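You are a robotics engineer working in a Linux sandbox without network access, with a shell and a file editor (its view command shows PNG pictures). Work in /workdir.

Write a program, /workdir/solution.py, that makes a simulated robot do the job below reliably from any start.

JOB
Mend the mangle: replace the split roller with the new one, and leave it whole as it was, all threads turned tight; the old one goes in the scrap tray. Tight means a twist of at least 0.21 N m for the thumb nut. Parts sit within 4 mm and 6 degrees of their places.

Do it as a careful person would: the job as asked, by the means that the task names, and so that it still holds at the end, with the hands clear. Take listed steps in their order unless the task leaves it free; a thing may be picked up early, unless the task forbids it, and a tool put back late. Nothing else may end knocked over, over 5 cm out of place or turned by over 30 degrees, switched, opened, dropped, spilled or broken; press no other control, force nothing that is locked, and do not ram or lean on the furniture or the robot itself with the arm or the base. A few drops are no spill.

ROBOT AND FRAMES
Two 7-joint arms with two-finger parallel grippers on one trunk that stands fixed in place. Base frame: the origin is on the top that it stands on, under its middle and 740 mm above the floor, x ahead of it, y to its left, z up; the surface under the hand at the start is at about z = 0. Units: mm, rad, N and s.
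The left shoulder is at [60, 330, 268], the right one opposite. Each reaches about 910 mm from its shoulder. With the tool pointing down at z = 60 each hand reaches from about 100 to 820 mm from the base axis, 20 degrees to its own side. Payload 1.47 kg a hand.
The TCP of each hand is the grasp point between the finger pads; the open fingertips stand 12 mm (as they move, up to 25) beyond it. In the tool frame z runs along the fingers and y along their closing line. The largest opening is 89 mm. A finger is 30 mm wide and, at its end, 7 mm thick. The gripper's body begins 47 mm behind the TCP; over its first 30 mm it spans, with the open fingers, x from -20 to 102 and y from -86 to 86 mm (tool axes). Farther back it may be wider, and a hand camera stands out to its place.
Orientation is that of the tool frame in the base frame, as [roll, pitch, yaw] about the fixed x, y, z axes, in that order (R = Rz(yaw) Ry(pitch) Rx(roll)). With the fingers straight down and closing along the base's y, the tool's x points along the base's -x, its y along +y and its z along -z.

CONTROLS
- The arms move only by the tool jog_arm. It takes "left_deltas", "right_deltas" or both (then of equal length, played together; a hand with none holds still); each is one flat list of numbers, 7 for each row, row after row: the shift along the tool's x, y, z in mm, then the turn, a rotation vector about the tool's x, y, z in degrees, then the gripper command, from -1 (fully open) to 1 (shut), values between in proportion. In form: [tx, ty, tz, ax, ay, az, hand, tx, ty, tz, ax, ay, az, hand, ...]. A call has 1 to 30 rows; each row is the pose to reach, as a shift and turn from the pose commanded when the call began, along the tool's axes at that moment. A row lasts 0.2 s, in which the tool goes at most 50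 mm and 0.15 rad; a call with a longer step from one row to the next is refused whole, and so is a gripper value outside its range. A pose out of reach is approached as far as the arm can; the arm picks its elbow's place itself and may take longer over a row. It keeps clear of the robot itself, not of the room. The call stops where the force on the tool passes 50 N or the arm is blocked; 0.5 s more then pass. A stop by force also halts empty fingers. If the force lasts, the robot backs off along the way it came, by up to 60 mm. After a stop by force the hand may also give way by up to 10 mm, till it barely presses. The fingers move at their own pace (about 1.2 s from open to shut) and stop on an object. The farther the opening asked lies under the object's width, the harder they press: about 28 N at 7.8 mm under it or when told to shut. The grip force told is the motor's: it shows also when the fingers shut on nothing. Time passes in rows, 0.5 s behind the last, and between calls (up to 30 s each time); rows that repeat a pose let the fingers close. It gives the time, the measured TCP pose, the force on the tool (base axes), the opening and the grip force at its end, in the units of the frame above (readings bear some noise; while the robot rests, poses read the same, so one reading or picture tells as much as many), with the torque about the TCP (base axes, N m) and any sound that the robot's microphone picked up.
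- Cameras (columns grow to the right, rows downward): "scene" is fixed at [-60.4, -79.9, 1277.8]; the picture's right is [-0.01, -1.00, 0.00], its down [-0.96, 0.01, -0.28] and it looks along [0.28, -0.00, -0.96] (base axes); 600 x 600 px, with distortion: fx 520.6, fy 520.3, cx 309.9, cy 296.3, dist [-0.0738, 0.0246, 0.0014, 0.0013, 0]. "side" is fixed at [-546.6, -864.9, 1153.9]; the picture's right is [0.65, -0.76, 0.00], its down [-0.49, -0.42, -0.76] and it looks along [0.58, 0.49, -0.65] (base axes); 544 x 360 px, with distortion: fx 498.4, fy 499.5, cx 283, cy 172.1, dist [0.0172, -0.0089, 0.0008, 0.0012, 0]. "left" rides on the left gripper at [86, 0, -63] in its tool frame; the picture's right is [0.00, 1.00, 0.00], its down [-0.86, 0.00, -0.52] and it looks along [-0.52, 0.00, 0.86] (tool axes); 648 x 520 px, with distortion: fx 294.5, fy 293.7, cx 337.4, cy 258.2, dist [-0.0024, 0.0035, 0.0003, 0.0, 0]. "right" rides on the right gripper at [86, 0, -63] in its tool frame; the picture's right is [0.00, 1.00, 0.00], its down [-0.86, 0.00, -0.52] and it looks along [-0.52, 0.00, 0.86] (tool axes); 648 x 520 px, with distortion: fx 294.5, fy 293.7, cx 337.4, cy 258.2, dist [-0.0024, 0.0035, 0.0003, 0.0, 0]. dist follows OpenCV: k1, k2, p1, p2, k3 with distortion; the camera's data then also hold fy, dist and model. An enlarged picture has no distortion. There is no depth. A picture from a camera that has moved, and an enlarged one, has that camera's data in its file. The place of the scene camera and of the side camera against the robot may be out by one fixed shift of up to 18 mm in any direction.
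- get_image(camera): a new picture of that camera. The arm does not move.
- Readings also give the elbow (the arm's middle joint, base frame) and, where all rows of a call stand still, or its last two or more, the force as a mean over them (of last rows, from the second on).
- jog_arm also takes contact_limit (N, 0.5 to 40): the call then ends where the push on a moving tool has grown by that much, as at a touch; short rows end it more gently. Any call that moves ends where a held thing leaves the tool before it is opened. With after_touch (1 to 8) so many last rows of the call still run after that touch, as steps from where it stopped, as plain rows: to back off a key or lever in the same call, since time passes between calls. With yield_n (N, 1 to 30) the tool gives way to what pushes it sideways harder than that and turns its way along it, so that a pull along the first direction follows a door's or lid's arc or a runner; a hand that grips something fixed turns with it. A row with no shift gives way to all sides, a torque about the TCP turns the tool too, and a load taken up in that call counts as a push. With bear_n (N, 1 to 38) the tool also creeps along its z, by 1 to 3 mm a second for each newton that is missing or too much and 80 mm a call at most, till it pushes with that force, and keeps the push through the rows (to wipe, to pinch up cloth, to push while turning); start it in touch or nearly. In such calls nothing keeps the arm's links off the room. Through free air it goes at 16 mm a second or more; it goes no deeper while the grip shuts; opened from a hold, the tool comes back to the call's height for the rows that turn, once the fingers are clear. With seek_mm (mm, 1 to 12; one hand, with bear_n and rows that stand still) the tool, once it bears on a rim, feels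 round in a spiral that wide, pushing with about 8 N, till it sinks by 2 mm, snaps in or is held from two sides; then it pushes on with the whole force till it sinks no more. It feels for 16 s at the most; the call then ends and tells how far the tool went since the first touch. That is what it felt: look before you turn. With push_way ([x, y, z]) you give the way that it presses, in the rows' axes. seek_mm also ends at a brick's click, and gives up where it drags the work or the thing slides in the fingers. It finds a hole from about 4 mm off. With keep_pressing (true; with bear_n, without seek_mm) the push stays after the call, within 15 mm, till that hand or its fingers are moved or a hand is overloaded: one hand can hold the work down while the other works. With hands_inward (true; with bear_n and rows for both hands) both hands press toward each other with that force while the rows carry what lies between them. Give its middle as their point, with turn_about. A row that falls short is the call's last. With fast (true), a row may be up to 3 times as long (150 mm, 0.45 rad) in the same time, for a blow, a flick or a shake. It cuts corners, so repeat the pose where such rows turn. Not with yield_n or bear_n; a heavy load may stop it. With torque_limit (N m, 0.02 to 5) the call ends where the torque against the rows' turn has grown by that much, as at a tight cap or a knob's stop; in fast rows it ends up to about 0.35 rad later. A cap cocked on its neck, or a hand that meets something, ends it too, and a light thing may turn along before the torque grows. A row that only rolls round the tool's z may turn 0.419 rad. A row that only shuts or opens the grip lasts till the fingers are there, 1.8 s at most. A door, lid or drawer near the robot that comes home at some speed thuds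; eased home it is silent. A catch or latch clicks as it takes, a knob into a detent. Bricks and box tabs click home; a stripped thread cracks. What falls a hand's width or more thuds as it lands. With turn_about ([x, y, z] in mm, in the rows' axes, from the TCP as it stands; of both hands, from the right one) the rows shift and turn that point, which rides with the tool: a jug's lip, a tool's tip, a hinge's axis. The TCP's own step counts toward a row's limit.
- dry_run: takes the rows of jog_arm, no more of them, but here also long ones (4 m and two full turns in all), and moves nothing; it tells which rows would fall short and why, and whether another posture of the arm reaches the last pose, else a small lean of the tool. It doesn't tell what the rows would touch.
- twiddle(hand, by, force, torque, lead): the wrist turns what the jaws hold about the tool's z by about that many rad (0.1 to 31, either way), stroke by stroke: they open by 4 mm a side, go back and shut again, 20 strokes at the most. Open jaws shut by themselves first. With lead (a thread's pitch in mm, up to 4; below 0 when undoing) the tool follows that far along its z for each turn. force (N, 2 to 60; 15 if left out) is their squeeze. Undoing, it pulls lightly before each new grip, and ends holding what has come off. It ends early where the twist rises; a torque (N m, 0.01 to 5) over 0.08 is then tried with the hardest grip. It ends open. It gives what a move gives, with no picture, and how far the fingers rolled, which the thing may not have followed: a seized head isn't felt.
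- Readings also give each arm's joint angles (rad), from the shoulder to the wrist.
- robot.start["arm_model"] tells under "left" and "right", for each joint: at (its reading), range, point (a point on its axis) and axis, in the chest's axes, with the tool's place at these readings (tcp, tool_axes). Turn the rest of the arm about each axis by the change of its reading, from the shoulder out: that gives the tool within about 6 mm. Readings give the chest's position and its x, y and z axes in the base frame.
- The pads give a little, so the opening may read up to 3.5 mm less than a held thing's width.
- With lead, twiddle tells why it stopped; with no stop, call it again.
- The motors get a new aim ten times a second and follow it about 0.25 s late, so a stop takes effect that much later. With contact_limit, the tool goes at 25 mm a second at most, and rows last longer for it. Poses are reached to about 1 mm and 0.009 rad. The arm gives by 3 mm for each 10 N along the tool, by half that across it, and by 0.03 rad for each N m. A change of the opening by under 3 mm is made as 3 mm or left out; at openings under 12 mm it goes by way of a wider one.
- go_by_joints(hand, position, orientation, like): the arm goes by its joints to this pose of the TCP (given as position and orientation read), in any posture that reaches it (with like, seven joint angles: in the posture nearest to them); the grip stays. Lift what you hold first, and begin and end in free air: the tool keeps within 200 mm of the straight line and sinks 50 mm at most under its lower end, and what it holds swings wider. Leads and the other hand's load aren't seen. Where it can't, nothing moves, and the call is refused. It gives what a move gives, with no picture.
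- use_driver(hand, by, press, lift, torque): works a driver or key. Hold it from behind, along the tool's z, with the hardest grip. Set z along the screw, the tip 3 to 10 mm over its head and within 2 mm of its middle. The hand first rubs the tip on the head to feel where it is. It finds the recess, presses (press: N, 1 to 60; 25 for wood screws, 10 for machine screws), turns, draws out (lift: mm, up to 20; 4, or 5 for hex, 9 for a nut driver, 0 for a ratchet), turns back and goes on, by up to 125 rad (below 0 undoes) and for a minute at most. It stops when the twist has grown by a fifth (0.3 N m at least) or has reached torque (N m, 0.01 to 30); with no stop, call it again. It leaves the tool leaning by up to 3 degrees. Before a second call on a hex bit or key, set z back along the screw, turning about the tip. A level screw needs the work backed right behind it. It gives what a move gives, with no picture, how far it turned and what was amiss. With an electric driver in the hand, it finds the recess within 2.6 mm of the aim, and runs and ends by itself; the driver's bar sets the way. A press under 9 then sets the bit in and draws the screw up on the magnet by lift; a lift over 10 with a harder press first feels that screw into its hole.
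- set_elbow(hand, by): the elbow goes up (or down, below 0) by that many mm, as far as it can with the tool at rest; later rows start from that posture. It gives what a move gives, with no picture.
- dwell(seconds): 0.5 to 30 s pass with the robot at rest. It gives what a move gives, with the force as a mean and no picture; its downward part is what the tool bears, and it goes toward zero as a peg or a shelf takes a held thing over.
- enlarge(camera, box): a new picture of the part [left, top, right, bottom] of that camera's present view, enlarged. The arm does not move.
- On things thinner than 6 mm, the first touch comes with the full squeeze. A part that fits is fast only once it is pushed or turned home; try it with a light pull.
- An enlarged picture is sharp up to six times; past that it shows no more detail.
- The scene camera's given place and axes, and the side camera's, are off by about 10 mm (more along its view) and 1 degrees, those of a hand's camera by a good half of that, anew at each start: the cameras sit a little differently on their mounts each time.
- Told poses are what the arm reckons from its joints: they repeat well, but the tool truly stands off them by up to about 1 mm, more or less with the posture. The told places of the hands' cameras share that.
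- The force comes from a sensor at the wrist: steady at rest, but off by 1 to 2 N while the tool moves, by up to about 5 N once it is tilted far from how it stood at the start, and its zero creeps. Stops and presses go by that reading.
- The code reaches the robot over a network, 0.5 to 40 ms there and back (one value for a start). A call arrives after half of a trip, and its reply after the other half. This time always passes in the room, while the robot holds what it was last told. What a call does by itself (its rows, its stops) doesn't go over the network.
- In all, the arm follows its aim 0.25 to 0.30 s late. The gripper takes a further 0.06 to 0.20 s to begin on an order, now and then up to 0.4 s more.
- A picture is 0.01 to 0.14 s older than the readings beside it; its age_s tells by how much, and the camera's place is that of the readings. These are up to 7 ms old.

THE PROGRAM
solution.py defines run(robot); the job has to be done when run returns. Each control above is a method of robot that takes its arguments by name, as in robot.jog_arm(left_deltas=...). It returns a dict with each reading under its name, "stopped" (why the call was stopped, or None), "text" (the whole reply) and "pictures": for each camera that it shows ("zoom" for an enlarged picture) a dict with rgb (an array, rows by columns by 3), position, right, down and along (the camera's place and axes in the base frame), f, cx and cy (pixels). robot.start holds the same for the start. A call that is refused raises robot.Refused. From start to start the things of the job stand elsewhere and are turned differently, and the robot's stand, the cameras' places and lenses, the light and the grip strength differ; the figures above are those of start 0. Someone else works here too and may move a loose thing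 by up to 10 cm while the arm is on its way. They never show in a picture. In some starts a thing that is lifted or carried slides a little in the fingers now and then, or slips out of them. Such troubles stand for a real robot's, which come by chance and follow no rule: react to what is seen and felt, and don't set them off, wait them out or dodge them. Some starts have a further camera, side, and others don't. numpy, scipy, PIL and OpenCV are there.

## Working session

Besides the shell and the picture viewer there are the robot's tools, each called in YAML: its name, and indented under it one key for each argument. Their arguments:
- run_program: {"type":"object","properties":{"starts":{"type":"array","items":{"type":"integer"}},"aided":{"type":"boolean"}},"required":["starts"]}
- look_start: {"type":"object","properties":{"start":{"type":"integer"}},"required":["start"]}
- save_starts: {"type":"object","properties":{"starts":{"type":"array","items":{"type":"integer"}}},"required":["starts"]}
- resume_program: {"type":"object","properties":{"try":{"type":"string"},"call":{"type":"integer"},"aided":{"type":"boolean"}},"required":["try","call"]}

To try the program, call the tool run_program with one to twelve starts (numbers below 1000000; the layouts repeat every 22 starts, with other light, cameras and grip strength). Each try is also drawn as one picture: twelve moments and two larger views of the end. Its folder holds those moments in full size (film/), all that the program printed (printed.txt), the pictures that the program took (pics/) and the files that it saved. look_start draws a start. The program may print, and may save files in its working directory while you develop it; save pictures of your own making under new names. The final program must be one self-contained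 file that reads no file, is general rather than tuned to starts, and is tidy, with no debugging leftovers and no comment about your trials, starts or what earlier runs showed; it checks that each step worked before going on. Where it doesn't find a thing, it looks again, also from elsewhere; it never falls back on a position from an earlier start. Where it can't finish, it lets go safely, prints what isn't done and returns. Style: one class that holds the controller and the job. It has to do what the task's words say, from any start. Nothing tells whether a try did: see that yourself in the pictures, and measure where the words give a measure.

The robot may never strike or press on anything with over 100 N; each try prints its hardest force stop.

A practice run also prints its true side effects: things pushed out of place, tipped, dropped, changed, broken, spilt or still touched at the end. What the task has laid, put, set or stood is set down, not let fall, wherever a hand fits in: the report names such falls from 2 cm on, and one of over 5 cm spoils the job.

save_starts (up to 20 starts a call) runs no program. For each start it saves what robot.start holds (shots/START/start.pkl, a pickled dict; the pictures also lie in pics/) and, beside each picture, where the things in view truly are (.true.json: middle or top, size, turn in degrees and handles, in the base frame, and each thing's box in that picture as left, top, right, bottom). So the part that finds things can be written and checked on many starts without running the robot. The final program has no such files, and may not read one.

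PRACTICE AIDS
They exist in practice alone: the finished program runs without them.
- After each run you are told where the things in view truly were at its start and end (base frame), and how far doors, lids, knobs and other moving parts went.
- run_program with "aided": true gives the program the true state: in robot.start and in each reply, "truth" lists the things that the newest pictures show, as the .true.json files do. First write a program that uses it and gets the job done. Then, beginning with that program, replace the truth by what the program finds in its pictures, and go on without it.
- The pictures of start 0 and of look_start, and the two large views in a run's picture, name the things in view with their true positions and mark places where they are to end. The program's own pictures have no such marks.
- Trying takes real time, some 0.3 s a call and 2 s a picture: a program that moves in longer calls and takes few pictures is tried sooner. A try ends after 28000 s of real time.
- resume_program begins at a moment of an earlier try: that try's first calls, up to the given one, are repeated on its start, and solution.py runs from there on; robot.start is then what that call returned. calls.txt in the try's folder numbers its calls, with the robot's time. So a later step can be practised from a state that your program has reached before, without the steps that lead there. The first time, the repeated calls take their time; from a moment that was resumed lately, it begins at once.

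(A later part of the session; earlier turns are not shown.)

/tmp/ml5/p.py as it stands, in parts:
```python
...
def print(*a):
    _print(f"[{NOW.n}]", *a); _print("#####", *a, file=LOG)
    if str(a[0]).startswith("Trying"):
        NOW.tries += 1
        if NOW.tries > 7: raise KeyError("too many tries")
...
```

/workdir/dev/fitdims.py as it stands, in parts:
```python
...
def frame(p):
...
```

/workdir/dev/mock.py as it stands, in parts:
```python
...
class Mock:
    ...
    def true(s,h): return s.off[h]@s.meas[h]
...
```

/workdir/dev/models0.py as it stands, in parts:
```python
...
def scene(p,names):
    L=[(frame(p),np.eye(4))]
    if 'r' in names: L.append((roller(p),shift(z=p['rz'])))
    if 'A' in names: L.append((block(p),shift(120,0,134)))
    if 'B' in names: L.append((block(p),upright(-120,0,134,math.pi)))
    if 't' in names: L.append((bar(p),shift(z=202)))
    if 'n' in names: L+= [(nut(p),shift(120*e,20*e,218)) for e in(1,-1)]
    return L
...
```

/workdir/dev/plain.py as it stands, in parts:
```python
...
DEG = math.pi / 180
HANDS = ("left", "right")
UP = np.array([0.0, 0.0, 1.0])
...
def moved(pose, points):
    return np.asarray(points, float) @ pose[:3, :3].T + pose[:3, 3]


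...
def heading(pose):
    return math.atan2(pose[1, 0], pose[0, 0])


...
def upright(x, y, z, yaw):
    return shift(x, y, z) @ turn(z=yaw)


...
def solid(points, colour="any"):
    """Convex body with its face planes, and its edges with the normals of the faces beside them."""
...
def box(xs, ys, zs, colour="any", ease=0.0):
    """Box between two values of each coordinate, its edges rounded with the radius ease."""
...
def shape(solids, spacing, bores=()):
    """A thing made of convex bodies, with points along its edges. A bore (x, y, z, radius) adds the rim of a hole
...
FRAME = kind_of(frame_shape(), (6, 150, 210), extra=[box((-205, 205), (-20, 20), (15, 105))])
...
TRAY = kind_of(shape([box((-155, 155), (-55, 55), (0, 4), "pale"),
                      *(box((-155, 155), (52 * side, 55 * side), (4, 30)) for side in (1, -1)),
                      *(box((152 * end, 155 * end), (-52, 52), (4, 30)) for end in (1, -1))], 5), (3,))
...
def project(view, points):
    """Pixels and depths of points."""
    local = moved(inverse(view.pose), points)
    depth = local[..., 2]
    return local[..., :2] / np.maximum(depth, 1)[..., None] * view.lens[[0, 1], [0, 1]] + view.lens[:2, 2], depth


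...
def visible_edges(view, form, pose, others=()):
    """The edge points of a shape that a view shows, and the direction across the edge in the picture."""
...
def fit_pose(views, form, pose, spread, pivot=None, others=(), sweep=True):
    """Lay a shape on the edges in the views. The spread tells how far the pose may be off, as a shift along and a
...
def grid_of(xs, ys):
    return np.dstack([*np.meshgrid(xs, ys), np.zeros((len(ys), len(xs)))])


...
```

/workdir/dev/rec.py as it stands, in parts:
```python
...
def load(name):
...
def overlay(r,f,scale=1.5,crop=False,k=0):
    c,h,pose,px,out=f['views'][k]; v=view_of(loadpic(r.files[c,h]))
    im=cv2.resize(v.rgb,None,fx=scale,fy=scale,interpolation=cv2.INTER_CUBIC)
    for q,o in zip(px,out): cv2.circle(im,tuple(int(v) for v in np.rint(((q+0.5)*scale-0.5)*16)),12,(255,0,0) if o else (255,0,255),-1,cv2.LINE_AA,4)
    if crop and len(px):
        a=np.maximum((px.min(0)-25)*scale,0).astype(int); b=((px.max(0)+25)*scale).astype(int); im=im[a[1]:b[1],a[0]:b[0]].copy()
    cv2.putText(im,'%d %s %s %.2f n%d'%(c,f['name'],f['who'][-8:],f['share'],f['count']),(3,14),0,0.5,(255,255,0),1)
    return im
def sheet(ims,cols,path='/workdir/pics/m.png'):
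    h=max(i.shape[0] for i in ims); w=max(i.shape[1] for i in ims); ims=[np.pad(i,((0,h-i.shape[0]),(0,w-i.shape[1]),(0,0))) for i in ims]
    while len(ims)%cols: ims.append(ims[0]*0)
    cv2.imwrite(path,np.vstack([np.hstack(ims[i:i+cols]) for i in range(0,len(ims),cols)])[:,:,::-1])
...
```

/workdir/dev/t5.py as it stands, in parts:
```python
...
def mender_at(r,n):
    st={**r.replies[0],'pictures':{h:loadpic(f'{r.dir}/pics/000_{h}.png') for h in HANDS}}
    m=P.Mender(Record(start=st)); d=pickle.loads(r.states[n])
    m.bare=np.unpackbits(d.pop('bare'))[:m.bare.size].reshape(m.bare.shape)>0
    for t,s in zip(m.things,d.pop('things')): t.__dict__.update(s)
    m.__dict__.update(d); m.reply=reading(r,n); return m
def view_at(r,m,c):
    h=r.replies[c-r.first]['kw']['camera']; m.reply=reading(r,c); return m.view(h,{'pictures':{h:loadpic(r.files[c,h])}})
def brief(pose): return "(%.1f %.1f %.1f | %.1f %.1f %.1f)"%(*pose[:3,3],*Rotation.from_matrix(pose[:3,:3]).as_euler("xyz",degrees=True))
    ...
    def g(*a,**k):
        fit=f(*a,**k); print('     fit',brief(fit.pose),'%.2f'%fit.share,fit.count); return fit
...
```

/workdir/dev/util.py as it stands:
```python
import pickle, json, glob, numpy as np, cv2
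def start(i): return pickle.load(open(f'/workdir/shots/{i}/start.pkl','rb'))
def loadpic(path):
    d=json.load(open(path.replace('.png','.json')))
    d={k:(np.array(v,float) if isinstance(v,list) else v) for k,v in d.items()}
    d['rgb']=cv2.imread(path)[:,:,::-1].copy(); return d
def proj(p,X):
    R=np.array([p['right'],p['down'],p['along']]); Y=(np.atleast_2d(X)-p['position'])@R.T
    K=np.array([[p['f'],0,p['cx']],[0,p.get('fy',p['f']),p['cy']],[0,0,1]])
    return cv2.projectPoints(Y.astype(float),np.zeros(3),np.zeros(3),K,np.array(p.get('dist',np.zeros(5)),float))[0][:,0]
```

```bash
cd /workdir; awk '/^[0-9]+ /{n=$1} n>=28 && n<=43' runs/018_start111/log.txt | grep -v truth | cut -c1-330; python3 - <<'E'
import sys; sys.path.insert(0,'dev')
from rec import *
r=load('018_start111')
for c in (35,37,38,39,40,41,42):
    x=r.replies[c]; print(c,x['name'],x['text'][:900].replace('\n',' | '))
    k=x['kw']; 
    for h in HANDS:
        if h+'_deltas' in k: print(np.array(k[h+'_deltas']).reshape(-1,7)[:,5])
E
```

```text
28 t0 L get_ look_at>look 
      fit measure_mangle FRAME [28] (236.7 245.1 0.1 | 0.2 0.0 98.0) moved [0.03 0.56 0.01] [ 0.19  0.04 -0.02] share 0.86 n 922
      mangle (237.3 245.2 0.1 | 0.0 0.0 98.1) seen (237.3 245.2 0.1 | 0.0 0.0 98.0) mount [ 1.31  5.1  -7.02] [-0.03 -0.7  -0.32]
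      find leaflet True None [21, 25, 28] (456.2 -325.1 1.0 | 1.7 0.0 93.4) was None shares [0.37, 0.32]
      find scrap tray True None [21, 25, 28] (366.7 513.6 -0.0 | -0.0 -0.0 173.9) was None shares [0.6, 0.47, 0.34]
      find new roller True None [21, 25, 28] (273.6 -230.6 26.7 | 0.0 0.1 108.5) was None shares [0.76, 0.47, 0.43]
      find roller rest True 200 [21, 25, 28] (348.6 -250.2 -0.0 | -0.0 -0.0 -179.4) was (273.6 -230.6 0.0 | 0.0 0.0 108.5) shares [0.6, 0.59, 0.3]
29 t0 cpu1.8 L dry_ way_to>in_reach 10 rows ok
30 t48 L jog_ approach>go 7r [-173.7, -82.0, 43.6, 0.0, -0.0, -8.0]  -> [200.5, 360.9, 326.4] (-0.1 0.2 -22.0) F[0.3, 0.5, 0.0] T[-0.07, 0.05, 0.0] w41.6 
31 t0 L get_ approach>look 
      fit measure_mangle FRAME [31] (238.3 246.5 0.8 | 0.0 -0.1 98.0) moved [ 1.18 -1.16  0.7 ] [ 0.04 -0.07 -0.09] share 0.91 n 497
      mangle (237.3 245.3 0.1 | 0.0 0.0 97.7) seen (237.4 245.5 0.6 | 0.0 0.0 97.6) mount [ 2.56  4.99 -6.94] [-0.04 -0.9  -0.01]
32 t0 L dry_ approach>in_reach 3 rows ok
33 t49 L jog_ take>move 2r [0.9, -1.2, 42.7, 0.0, 0.0, -0.0]  -> [201.6, 362.1, 283.8] (-0.1 0.3 -21.9) F[0.1, 0.6, -0.2] T[-0.09, 0.03, 0.01] w41.6 
34 t51 L jog_ take>move 8r [0.1, 0.1, 37.1, 0.0, 0.1, 0.0] {'contact_limit': 5} -> [202.0, 362.0, 246.8] (-0.1 0.2 -22.0) F[0.2, 0.5, -0.4] T[-0.08, 0.03, 0.01] w41.6 
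35 t52 L jog_ take>grip 1r [0.0, 0.0, 0.0, 0.0, 0.0, 0.0]  -> [201.4, 361.5, 246.4] (-0.1 -0.3 -21.9) F[0.47, 1.17, -0.06] T[-0.07, 0.03, 0.01] w30.0 
36 t0 L dry_ swing>in_reach 12 rows ok
37 t0 L dry_ swing>in_reach 18 rows SHORT left hand would fall short: row 13, 14, 15, 16, 17, 18 (row 13: the arm would meet the robot's body; short by 0.0 mm and 0.14 rad; another posture of the arm reaches the last pose)
38 t0 L dry_ swing>in_reach 16 rows SHORT left hand would fall short: row 13, 14, 15, 16 (row 13: the arm would meet the robot's body; short by 0.0 mm and 0.14 rad; another posture of the arm reaches the last pose)
39 t0 L dry_ swing>in_reach 14 rows SHORT left hand would fall short: row 13, 14 (row 13: the arm would meet the robot's body; short by 0.0 mm and 0.14 rad; another posture of the arm reaches the last pose)
40 t0 L dry_ swing>in_reach 12 rows ok
41 t55 L jog_ unscrew>stroke 20r [0.0, 0.0, -0.8, 0.0, 0.0, -137.5]  -> [202.6, 361.5, 247.1] (-0.1 -0.1 -155.7) F[-0.1, 0.4, -0.5] T[-0.07, -0.01, 0.01] w40.1 
42 t56 L jog_ unscrew>stroke 26r [0.0, 0.0, -0.8, 0.0, 0.0, 0.0]  -> [202.2, 361.7, 246.6] (0.0 0.0 -155.6) F[-0.1, 0.5, -0.4] T[-0.08, -0.01, 0.01] w40.1 
43 t57 L jog_ unscrew>stroke 26r [0.0, 0.0, -0.8, 0.0, 0.0, 0.0]  -> [202.2, 361.7, 246.6] (0.0 0.0 -155.6) F[0.0, 0.5, -0.4] T[-0.08, 0.0, 0.01] w40.1 
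35 jog_arm t: 52.1 | left_position: [201.4, 361.5, 246.4] | left_orientation: [3.139, -0.005, -0.382] | left_force: [0.7, 1.9, 0.0] | left_mean force: [0.47, 1.17, -0.06] | left_ft_torque: [-0.07, 0.03, 0.01] | left_width: 30.0 | left_finger_force: 28.3 | left_joint angles: [-0.045, -1.314, -0.101, 2.817, -0.094, 1.635, -0.459] | left_elbow: [-210.0, 323.1, 393.0] | right_position: [249.1, -580.0, 450.1] | right_orientation: [-3.138, 0.002, -1.747] | right_force: [-0.2, -0.3, 0.0] | right_mean force: [-0.25, -0.19, 0.04] | right_ft_torque: [0.04, -0.03, 0.0] | right_width: 88.7 | right_finger_force: 0.2 | right_joint angles: [0.297, -0.724, -0.656, 1.803, -0.442, 1.913, 1.363] | right_elbow: [-86.0, -408.0, 515.0] | left joints allow a turn about the tool's z of: [2.094, -2.094] | chest position: [-0.1, -0.1, 268.3] | chest axes: [[1.0, 0.0, 0.0], [0.0, 1.0, 0.0], [0.0, 0.0, 1.0]]
[0.]
37 dry_run left hand would fall short: row 13, 14, 15, 16, 17, 18 (row 13: the arm would meet the robot's body; short by 0.0 mm and 0.14 rad; another posture of the arm reaches the last pose)
[ 11.46  22.92  34.38  45.84  57.3   68.75  80.21  91.67 103.13 114.59 126.05 137.51 148.97 160.43 171.89 183.35 194.81 206.26]
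38 dry_run left hand would fall short: row 13, 14, 15, 16 (row 13: the arm would meet the robot's body; short by 0.0 mm and 0.14 rad; another posture of the arm reaches the last pose)
[ 11.46  22.92  34.38  45.84  57.3   68.75  80.21  91.67 103.13 114.59 126.05 137.51 148.97 160.43 171.89 183.35]
39 dry_run left hand would fall short: row 13, 14 (row 13: the arm would meet the robot's body; short by 0.0 mm and 0.14 rad; another posture of the arm reaches the last pose)
[ 11.46  22.92  34.38  45.84  57.3   68.75  80.21  91.67 103.13 114.59 126.05 137.51 148.97 160.43]
40 dry_run every row is in reach
[ 11.46  22.92  34.38  45.84  57.3   68.75  80.21  91.67 103.13 114.59 126.05 137.51]
41 jog_arm t: 55.3 | left_position: [202.6, 361.5, 247.1] | left_orientation: [3.14, -0.002, -2.718] | left_force: [-0.1, 0.4, -0.5] | left_ft_torque: [-0.07, -0.01, 0.01] | left_width: 40.1 | left_finger_force: 0.2 | left_joint angles: [0.077, -1.318, -0.162, 2.808, -0.157, 1.648, -2.695] | left_elbow: [-209.2, 358.9, 392.1] | left hand out of reach, approached as far as the arm can: row 7 (row 7: the arm would meet the robot's body; short by 0.0 mm and 0.07 rad) | right_position: [249.1, -580.0, 450.1] | right_orientation: [-3.138, 0.002, -1.747] | right_force: [-0.5, -0.3, 0.1] | right_ft_torque: [0.03, -0.07, 0.0] | right_width: 88.7 | right_finger_force: 0.0 | right_joint angles: [0.297, -0.723, -0.656, 1.803, -0.442, 1.913, 1.363] | right_elbow: [-86.0, -408.0, 515.0] | left joints allow a turn about the tool's z of: [0.0, -2.618] | chest position: [-0.1, -0.1, 268.3] | chest axes: [[1.0, 0.0, 0.0], [0.0, 1.0, 0.0], [0.0, 0.0, 1.0]
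[   0.     22.92   45.84   68.75   91.67  114.59  137.51  137.51  114.59   91.67   68.75   45.84   22.92    0.    -22.92  -45.84  -68.75  -91.67 -114.59 -137.51]
42 jog_arm t: 56.2 | left_position: [202.2, 361.7, 246.6] | left_orientation: [-3.141, 0.0, -2.716] | left_force: [-0.1, 0.5, -0.4] | left_ft_torque: [-0.08, -0.01, 0.01] | left_width: 40.1 | left_finger_force: 0.0 | left_joint angles: [0.075, -1.321, -0.162, 2.81, -0.159, 1.648, -2.695] | left_elbow: [-210.0, 358.9, 391.1] | left hand out of reach, approached as far as the arm can: row 2 (row 2: the arm would meet the robot's body; short by 0.0 mm and 0.401 rad) | right_position: [249.1, -580.0, 450.1] | right_orientation: [-3.138, 0.002, -1.747] | right_force: [-0.4, -0.3, 0.1] | right_ft_torque: [0.04, -0.05, 0.0] | right_width: 88.7 | right_finger_force: 0.0 | right_joint angles: [0.297, -0.724, -0.656, 1.803, -0.442, 1.913, 1.363] | right_elbow: [-86.0, -408.0, 515.0] | left joints allow a turn about the tool's z of: [0.0, -2.618] | chest position: [-0.1, -0.1, 268.3] | chest axes: [[1.0, 0.0, 0.0], [0.0, 1.0, 0.0], [0.0, 0.0, 1.0]]
[  0.    22.92  45.84  68.75  91.67 114.59 137.51 160.43 183.35 206.26 229.18 252.1  275.02 275.02 252.1  229.18 206.26 183.35 160.43 137.51 114.59  91.67  68.75  45.84  22.92   0.  ]
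```

```bash
cd /workdir; python3 - <<'E'
import sys; sys.path.insert(0,'dev')
from rec import *
ims=[]
for s,truth in (('102',(300,367)),('105',(317,445)),('110',(345,371))):
    r=load('018_start'+s)
    fs=[f for f in r.fits if f['name']=='TRAY' and np.hypot(*(f['pose'][:2,3]-truth))<60]
    print(s,[(f['n'],f['pose'][:2,3].round(),round(heading(f['pose'])/DEG),round(f['share'],2),f['count'],[v[0] for v in f['views']]) for f in fs])
    f=max(fs,key=lambda f:f['share'])
    ims+=[overlay(r,f,1.2,False,k) for k in range(len(f['views']))]
sheet(ims,2)
E
```

```text
102 [(30, array([297., 372.]), 174, np.float64(0.34), 482, [0, 7]), (33, array([297., 372.]), 175, np.float64(0.4), 484, [0, 7]), (37, array([297., 372.]), 175, np.float64(0.4), 484, [0, 7]), (41, array([298., 373.]), 175, np.float64(0.52), 488, [7, 41]), (44, array([298., 373.]), -5, np.float64(0.53), 488, [7, 41]), (51, array([298., 373.]), 175, np.float64(0.52), 488, [7, 41]), (55, array([298., 373.]), 175, np.float64(0.52), 488, [7, 41]), (60, array([298., 373.]), 175, np.float64(0.52), 488, [7, 41])]
105 [(31, array([316., 450.]), 173, np.float64(0.49), 488, [0, 7]), (34, array([316., 450.]), 173, np.float64(0.49), 488, [0, 7]), (38, array([316., 450.]), 173, np.float64(0.49), 488, [0, 7]), (41, array([320., 451.]), 173, np.float64(0.49), 508, [7, 41]), (41, array([375., 444.]), 173, np.float64(0.3), 528, [7, 41]), (41, array([267., 457.]), -7, np.float64(0.32), 508, [41, 7]), (44, array([320., 451.]), 173, np.float64(0.49), 508, [7, 41]), (44, array([375., 444.]), 173, np.float64(0.3), 528, [7, 41]), (44, array([267., 457.]), -7, np.float64(0.32), 508, [41, 7]), (52, array([320., 451.]), 173, np.float64(0.49), 508, [7, 41]), (52, array([375., 444.]), 173, np.float64(0.3), 528, [7, 41]), (52, array([267.,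 457.]), -7, np.float64(0.32), 508, [41, 7]), (55, array([320., 451.]), 173, np.float64(0.49), 508, [7, 41]), (55, array([375., 444.]), 173, np.float64(0.3), 528, [7, 41]), (55, array([267., 457.]), -7, np.float64(0.32), 508, [41, 7]), (60, array([320., 451.]), 173, np.float64(0.49), 508, [7, 41]), (60, array([375., 444.]), 173, np.float64(0.3), 528, [7, 41])]
110 [(29, array([344., 368.]), 175, np.float64(0.38), 473, [7, 0]), (33, array([344., 368.]), 175, np.float64(0.38), 473, [7, 0]), (38, array([344., 368.]), 175, np.float64(0.38), 473, [7, 0]), (43, array([344., 368.]), 175, np.float64(0.35), 475, [0, 43]), (46, array([344., 368.]), 175, np.float64(0.35), 475, [0, 43]), (53, array([344., 368.]), 175, np.float64(0.35), 475, [0, 43]), (58, array([344., 368.]), 175, np.float64(0.35), 475, [0, 43]), (63, array([344., 368.]), 175, np.float64(0.35), 475, [0, 43])]
```

View /workdir/pics/m.png

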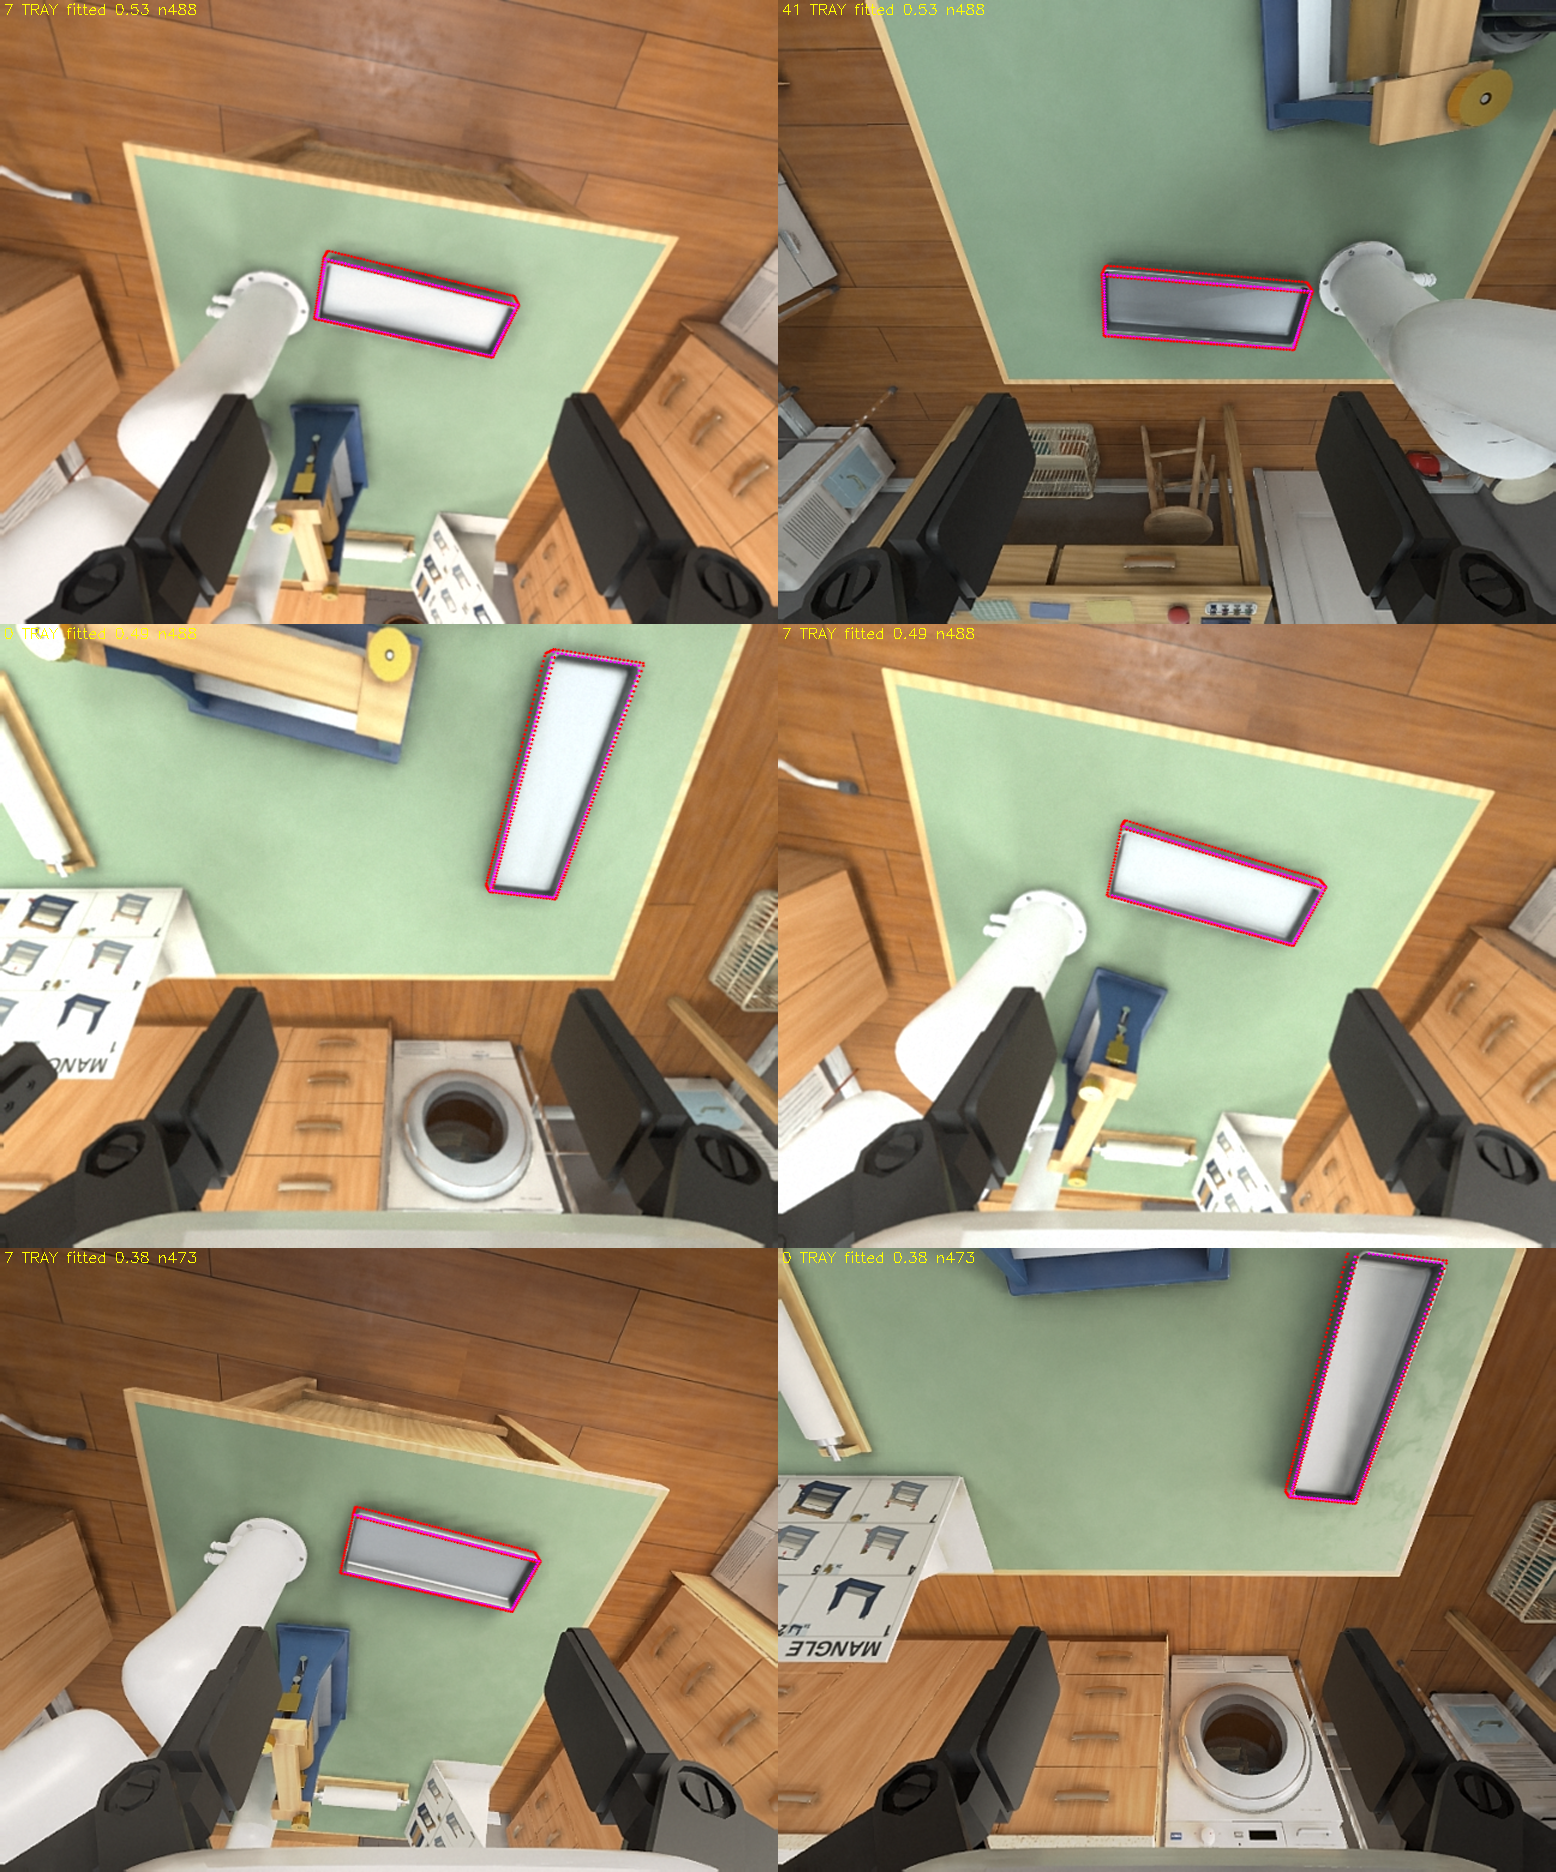

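```bash
cd /workdir; python3 - <<'E'
import sys; sys.path.insert(0,'dev')
from rec import *
ims=[]
for s,n in (('101',167),('106',180),('107',165),('109',172)):
    r=load('018_start'+s)
    fs=[f for f in r.fits if f['name']=='TRAY' and f['n']==n]
    f=max(fs,key=lambda f:f['share'])
    im=overlay(r,f,2.6,True,0); print(im.shape)
    if im.shape[0]>im.shape[1]: im=np.rot90(im).copy()
    ims+=[im]
sheet(ims,2)
E
cat shots/0/pics/000_scene.true.json 2>/dev/null | python3 -c "
import json,sys
for t in json.load(sys.stdin):
    if 'scrap' in t['name']: print(t)"; ls shots | head -30
```

```text
(1043, 599, 3)
(1035, 682, 3)
(1024, 598, 3)
(1041, 679, 3)
0
1
10
11
12
13
14
15
16
17
18
19
2
20
21
22
23
3
4
5
6
7
8
9Traceback (most recent call last):
  File "<string>", line 4, in <module>
    if 'scrap' in t['name']: print(t)
                  ~^^^^^^^^
TypeError: string indices must be integers, not 'str'
```

View /workdir/pics/m.png

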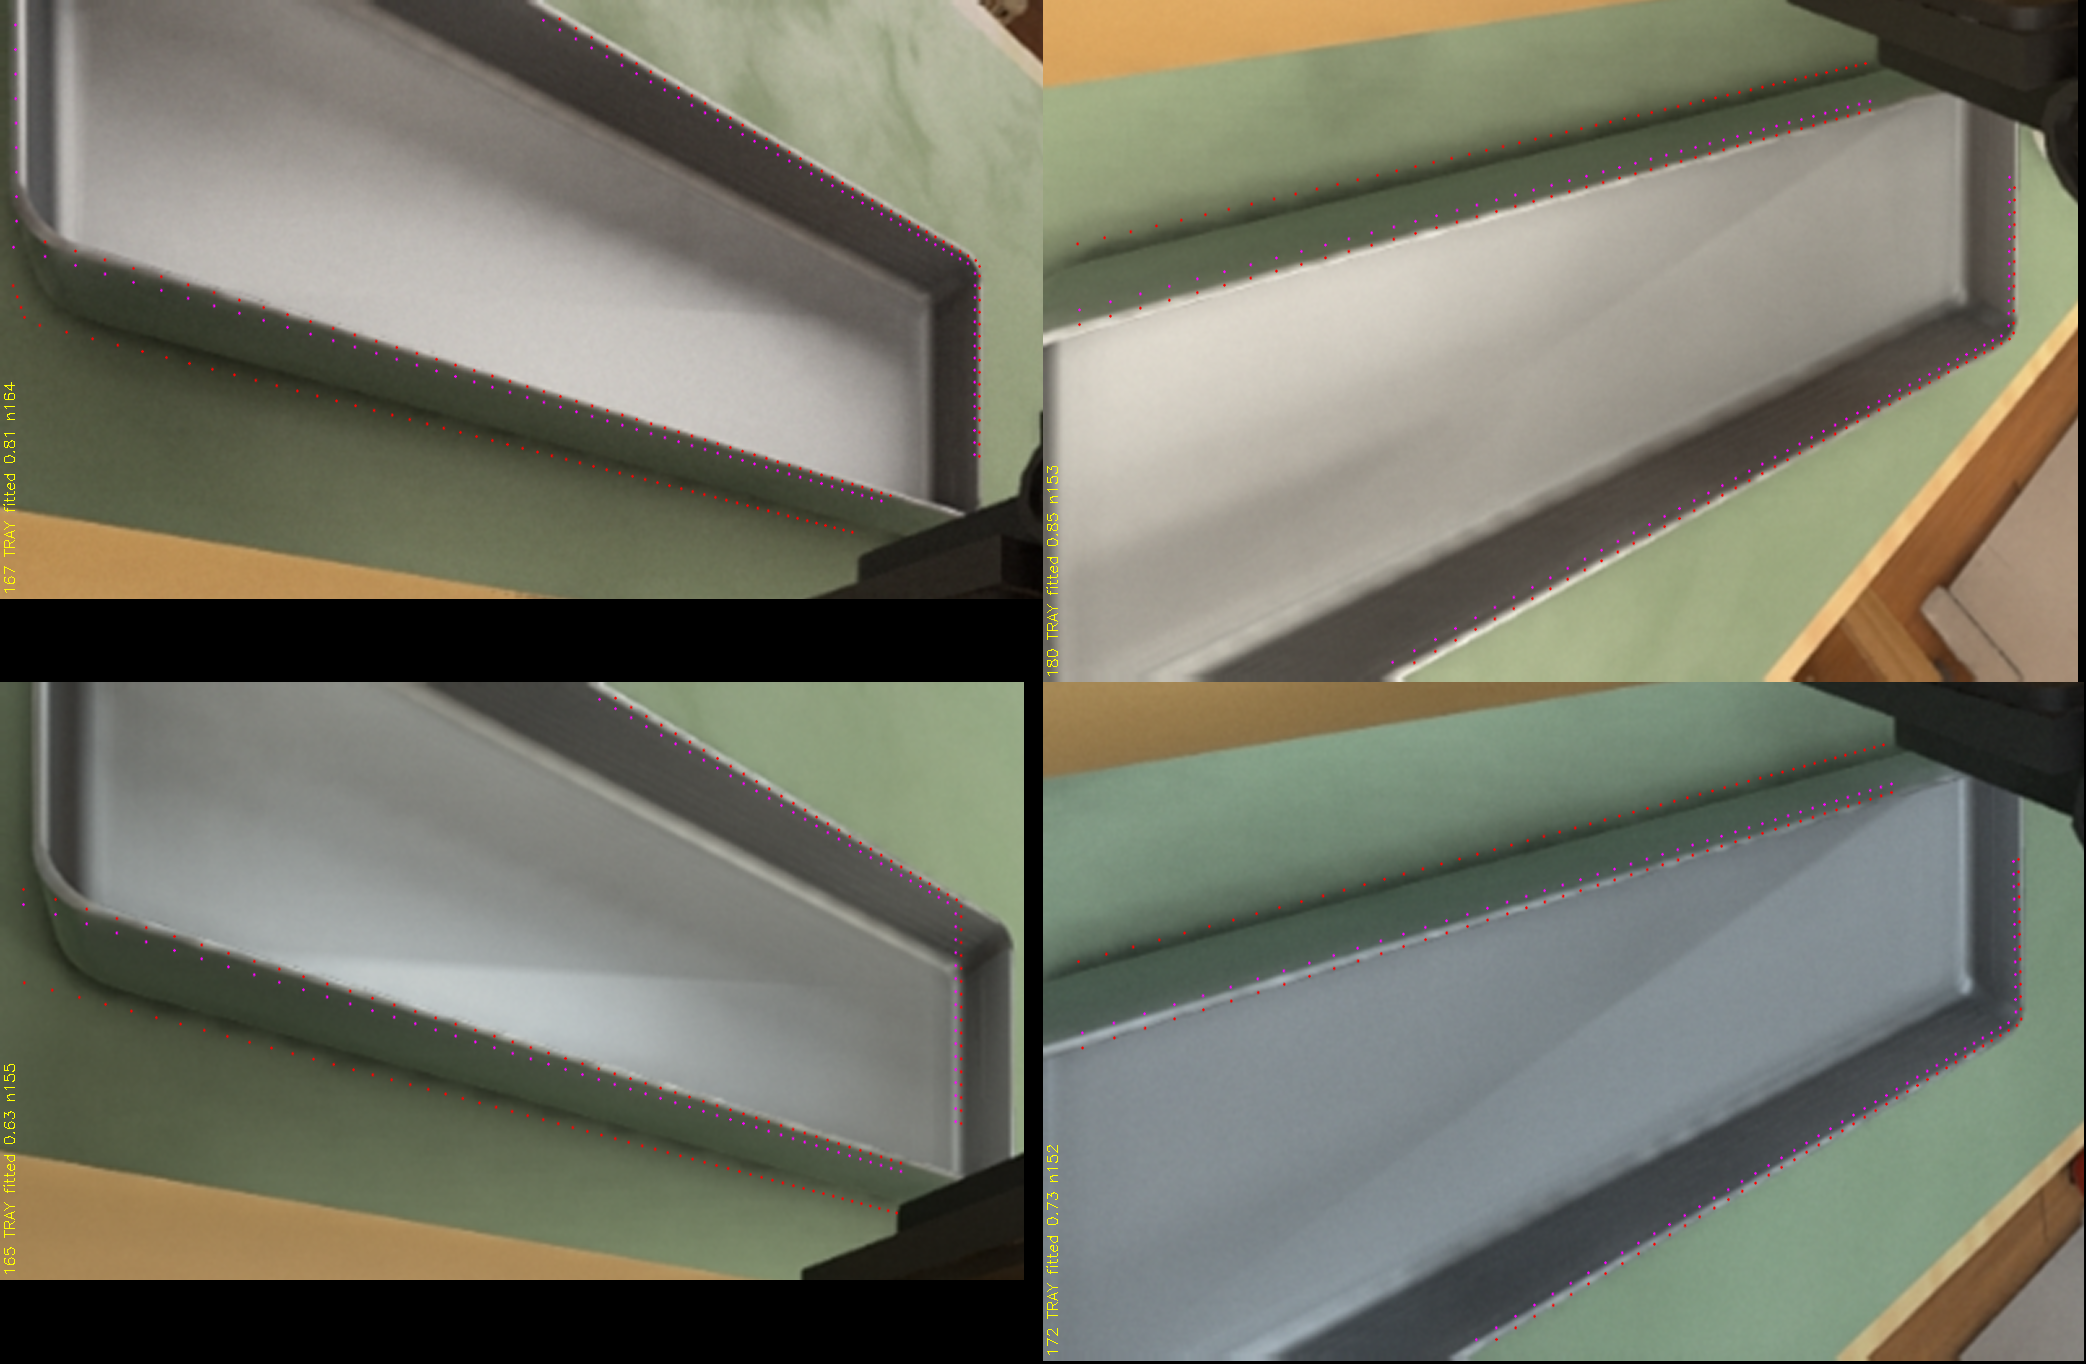

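```bash
cd /workdir; python3 - <<'E'
import json,glob
for f in glob.glob('shots/0/pics/*scene.true.json'):
    d=json.load(open(f)); print(d.keys())
    for t in d.get('things',d.get('truth',[])): print(t)
E
python3 - <<'E'
import sys; sys.path.insert(0,'/workdir/dev')
from rec import *
for s in ('101','106','107','109'):
    r=load('018_start'+s)
    for x in r.replies:
        t=[t for t in x.get('truth',[]) if 'scrap' in t['name']]
        if len(t)>1: print(t); break
E
```

```text
dict_keys(['time_s', 'things'])
{'name': 'mangle frame', 'centre': [151.0, 39.0, 117.0], 'size': [280.0, 140.0, 234.0], 'yaw': -86.0, 'tilt': 0, 'foot_top_z': [0.0, 234.0], 'box': [188, 331, 319, 399]}
{'name': 'crank roller', 'centre': [153.0, 9.0, 64.0], 'size': [334.0, 44.0, 85.0], 'yaw': -86.0, 'tilt': 0, 'foot_top_z': [22.0, 107.0], 'box': [207, 350, 342, 373]}
{'name': 'new roller', 'centre': [300.0, -400.0, 34.0], 'size': [272.0, 44.0, 44.0], 'yaw': 0.0, 'tilt': 0, 'foot_top_z': [12.0, 56.0], 'box': [426, 247, 451, 355]}
{'name': 'bearing block', 'centre': [143.0, 159.0, 160.0], 'size': [29.0, 30.0, 52.0], 'yaw': 94.0, 'tilt': 0, 'foot_top_z': [134.0, 186.0]}
{'name': 'bearing block', 'centre': [158.0, -80.0, 160.0], 'size': [29.0, 30.0, 52.0], 'yaw': -86.0, 'tilt': 0, 'foot_top_z': [134.0, 186.0]}
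{'name': 'leaf spring', 'centre': [151.0, 39.0, 190.0], 'size': [256.0, 15.0, 22.0], 'yaw': -86.0, 'tilt': 0, 'foot_top_z': [178.0, 201.0]}
{'name': 'top bar', 'centre': [151.0, 39.0, 210.0], 'size': [278.0, 66.0, 16.0], 'yaw': -86.0, 'tilt': 0, 'foot_top_z': [202.0, 218.0], 'box': [181, 327, 319, 371]}
{'name': 'thumb nut', 'centre': [122.0, 158.0, 227.0], 'size': [30.0, 30.0, 17.0], 'yaw': -86.0, 'tilt': 0, 'foot_top_z': [218.0, 235.0], 'box': [181, 355, 198, 370]}
{'name': 'thumb nut', 'centre': [179.0, -79.0, 227.0], 'size': [30.0, 30.0, 17.0], 'yaw': -86.0, 'tilt': 0, 'foot_top_z': [218.0, 235.0], 'box': [300, 325, 315, 340]}
{'name': 'split roller', 'centre': [151.0, 39.0, 129.0], 'size': [272.0, 44.0, 44.0], 'yaw': -86.0, 'tilt': 0, 'foot_top_z': [107.0, 150.0], 'box': [203, 354, 300, 371]}
{'name': 'scrap', 'top': [345.0, 371.0, 4.0], 'size': [104.0, 304.0], 'yaw': -96.0}
[{'name': 'scrap', 'top': [338.0, 480.0, 4.0], 'size': [104.0, 304.0], 'yaw': -86.0}, {'name': 'scrap tray', 'centre': [338.0, 480.0, 15.0], 'size': [110.0, 310.0, 30.0], 'yaw': -86.0, 'tilt': 0, 'foot_top_z': [0.0, 30.0]}]
[{'name': 'scrap', 'top': [312.0, 268.0, 4.0], 'size': [104.0, 304.0], 'yaw': -112.0}, {'name': 'scrap tray', 'centre': [312.0, 268.0, 15.0], 'size': [110.0, 310.0, 30.0], 'yaw': -112.0, 'tilt': 0, 'foot_top_z': [0.0, 30.0]}]
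[{'name': 'scrap', 'top': [310.0, 217.0, 4.0], 'size': [104.0, 304.0], 'yaw': -101.0}, {'name': 'scrap tray', 'centre': [310.0, 217.0, 15.0], 'size': [110.0, 310.0, 30.0], 'yaw': -101.0, 'tilt': 0, 'foot_top_z': [0.0, 30.0]}]
[{'name': 'scrap', 'top': [294.0, 456.0, 4.0], 'size': [104.0, 304.0], 'yaw': -97.0}, {'name': 'scrap tray', 'centre': [294.0, 456.0, 15.0], 'size': [110.0, 310.0, 30.0], 'yaw': -97.0, 'tilt': 0, 'foot_top_z': [0.0, 30.0]}]
```

```bash
cd /workdir; cat > dev/t9.py <<'E'
import sys; sys.path.insert(0,'/workdir/dev')
from t5 import *
import warnings; warnings.simplefilter('ignore')
def tray_form(hx,hy,h,t,taper,r):
    def wall(a,b,n):
        a,b,n=map(np.array,(a,b,n))
        return solid([(*(p-n*d),z) for p in (a,b) for d,z in ((taper*(1-4/h),4),(taper+t,4),(0,h),(t,h))])
    walls=[wall((-hx+r,s*hy),(hx-r,s*hy),(0,s)) for s in (1,-1)]+[wall((s*hx,-hy+r),(s*hx,hy-r),(s,0)) for s in (1,-1)]
    return shape([box((-hx+taper,hx-taper),(-hy+taper,hy-taper),(0,4),"pale"),*walls],5)
data=[]
for s in range(100,112):
    r=load(f'018_start{s}')
    t=[t for t in r.replies[0]['truth'] if t['name']=='scrap'][0]
    pose=upright(*t['top'][:2],0,(t['yaw']+90)*DEG)
    last=max(r.states); m=mender_at(r,min(last,150))
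    calls=[c for (c,h) in r.files if 0<c<(175 if s not in(102,105,110,111) else 64)]
    got=[]
    for c in calls:
        v=view_at(r,m,c); n=len(visible_edges(v,TRAY.form,pose).index)
        oth=[(FRAME.form,m.frame.pose)]
        if m.old.pose is not None and 160<c<185: continue
        n=len(visible_edges(v,TRAY.form,pose,oth).index)
        if n>250: got.append((np.linalg.norm(v.pose[:3,3]-pose[:3,3]),c,v,oth))
    for d,c,v,oth in sorted(got,key=lambda g:g[0])[:2]:
        data.append((s,c,v,pose,oth)); print(s,c,round(d))
pickle.dump(data,open('/tmp/traydata.pkl','wb'))
def score(p):
    f=tray_form(*p)
    return np.mean([fit_pose([v],f,pose,[2,2,1,0.003,0.003,0.01],others=oth,sweep=False).share for s,c,v,pose,oth in data])
p=[155,55,30,3,0,0]; best=score(p); print(p,best)
p=[153.5,53.5,30,2,0,8]; best=score(p); print(p,best)
for step in (1,1,0.5):
    for i in range(5):
        for d in (step,-step):
            while True:
                q=list(p); q[i]+=d
                if q[3]<0.5 or q[4]<0: break
                sc=score(q)
                if sc>best+0.002: p,best=q,sc; print(p,round(best,3),flush=True)
                else: break
E
timeout 550 python3 dev/t9.py
```

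```text
100 136 403
100 15 472
101 38 546
101 7 558
102 44 550
102 41 568
103 125 560
103 33 562
104 141 493
104 66 507
105 7 567
105 41 601
106 136 477
106 48 509
107 120 465
107 26 554
108 120 365
108 32 477
109 124 301
109 43 533
110 33 556
110 43 585
111 31 450
111 13 552
[155, 55, 30, 3, 0, 0] 0.7663585124474309
[153.5, 53.5, 30, 2, 0, 8] 0.6585489968055483
[154.5, 53.5, 30, 2, 0, 8] 0.67
[154.5, 54.5, 30, 2, 0, 8] 0.697
[154.5, 54.5, 31, 2, 0, 8] 0.711
[154.5, 54.5, 32, 2, 0, 8] 0.716
[153.5, 54.5, 32, 2, 0, 8] 0.723
[153.5, 54.5, 32, 2.5, 0, 8] 0.727
```

```bash
cd /workdir; cat > dev/t9b.py <<'E'
import sys; sys.path.insert(0,'/workdir/dev')
from t5 import *
import warnings; warnings.simplefilter('ignore')
ims=[]
for s in (101,103,104,106,107,108,109):
    r=load(f'018_start{s}')
    t=[t for t in r.replies[0]['truth'] if t['name']=='scrap'][0]
    f=[f for f in r.fits if f['name']=='TRAY' and f['n']>150][0]; c=f['n']
    f=max([g for g in r.fits if g['name']=='TRAY' and g['n']==c and np.hypot(*(g['pose'][:2,3]-t['top'][:2]))<8],key=lambda g:g['share'])
    m=mender_at(r,c); v=view_at(r,m,c); pose=f['pose']
    print(s,c,brief(pose),t,f['share'])
    # unwrap onto the plane z=30
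    xs=np.arange(-170,170,0.25); ys=np.arange(-70,70,0.25)
    g=grid_of(xs,ys)+30*UP; px,_=project(v,moved(pose,g))
    im=cv2.remap(v.rgb,px.astype(np.float32),None,cv2.INTER_CUBIC)
    for x in(-155,-152,152,155):
        for y in range(-50,51,10): cv2.circle(im,(int((x+170)*4),int((y+70)*4)),1,(255,0,0),-1)
    for y in(-55,-52,52,55):
        for x in range(-150,151,10): cv2.circle(im,(int((x+170)*4),int((y+70)*4)),1,(255,0,0),-1)
    ims.append(im)
sheet(ims[:3],1)
E
python3 dev/t9b.py
```

```text
101 167 (335.9 478.5 -0.0 | 0.0 -0.0 -176.5) {'name': 'scrap', 'top': [338.0, 480.0, 4.0], 'size': [104.0, 304.0], 'yaw': -86.0} 0.8109756097560976
103 171 (320.3 361.3 -0.0 | -0.0 0.0 19.3) {'name': 'scrap', 'top': [318.0, 364.0, 4.0], 'size': [104.0, 304.0], 'yaw': -71.0} 0.6903225806451613
104 166 (145.4 50.4 -0.0 | 0.0 0.0 86.1) {'name': 'scrap', 'top': [143.0, 45.0, 4.0], 'size': [104.0, 304.0], 'yaw': -5.0} 0.8035714285714286
106 180 (313.5 265.4 -0.0 | 0.0 -0.0 158.0) {'name': 'scrap', 'top': [312.0, 268.0, 4.0], 'size': [104.0, 304.0], 'yaw': -112.0} 0.8496732026143791
107 165 (308.0 214.5 -0.0 | 0.0 -0.0 168.8) {'name': 'scrap', 'top': [310.0, 217.0, 4.0], 'size': [104.0, 304.0], 'yaw': -101.0} 0.5764705882352941
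108 161 (312.5 279.9 -0.0 | -0.0 0.0 170.1) {'name': 'scrap', 'top': [312.0, 276.0, 4.0], 'size': [104.0, 304.0], 'yaw': -100.0} 0.7527472527472527
109 172 (298.7 453.2 -0.0 | -0.0 0.0 173.5) {'name': 'scrap', 'top': [294.0, 456.0, 4.0], 'size': [104.0, 304.0], 'yaw': -97.0} 0.7302631578947368
```

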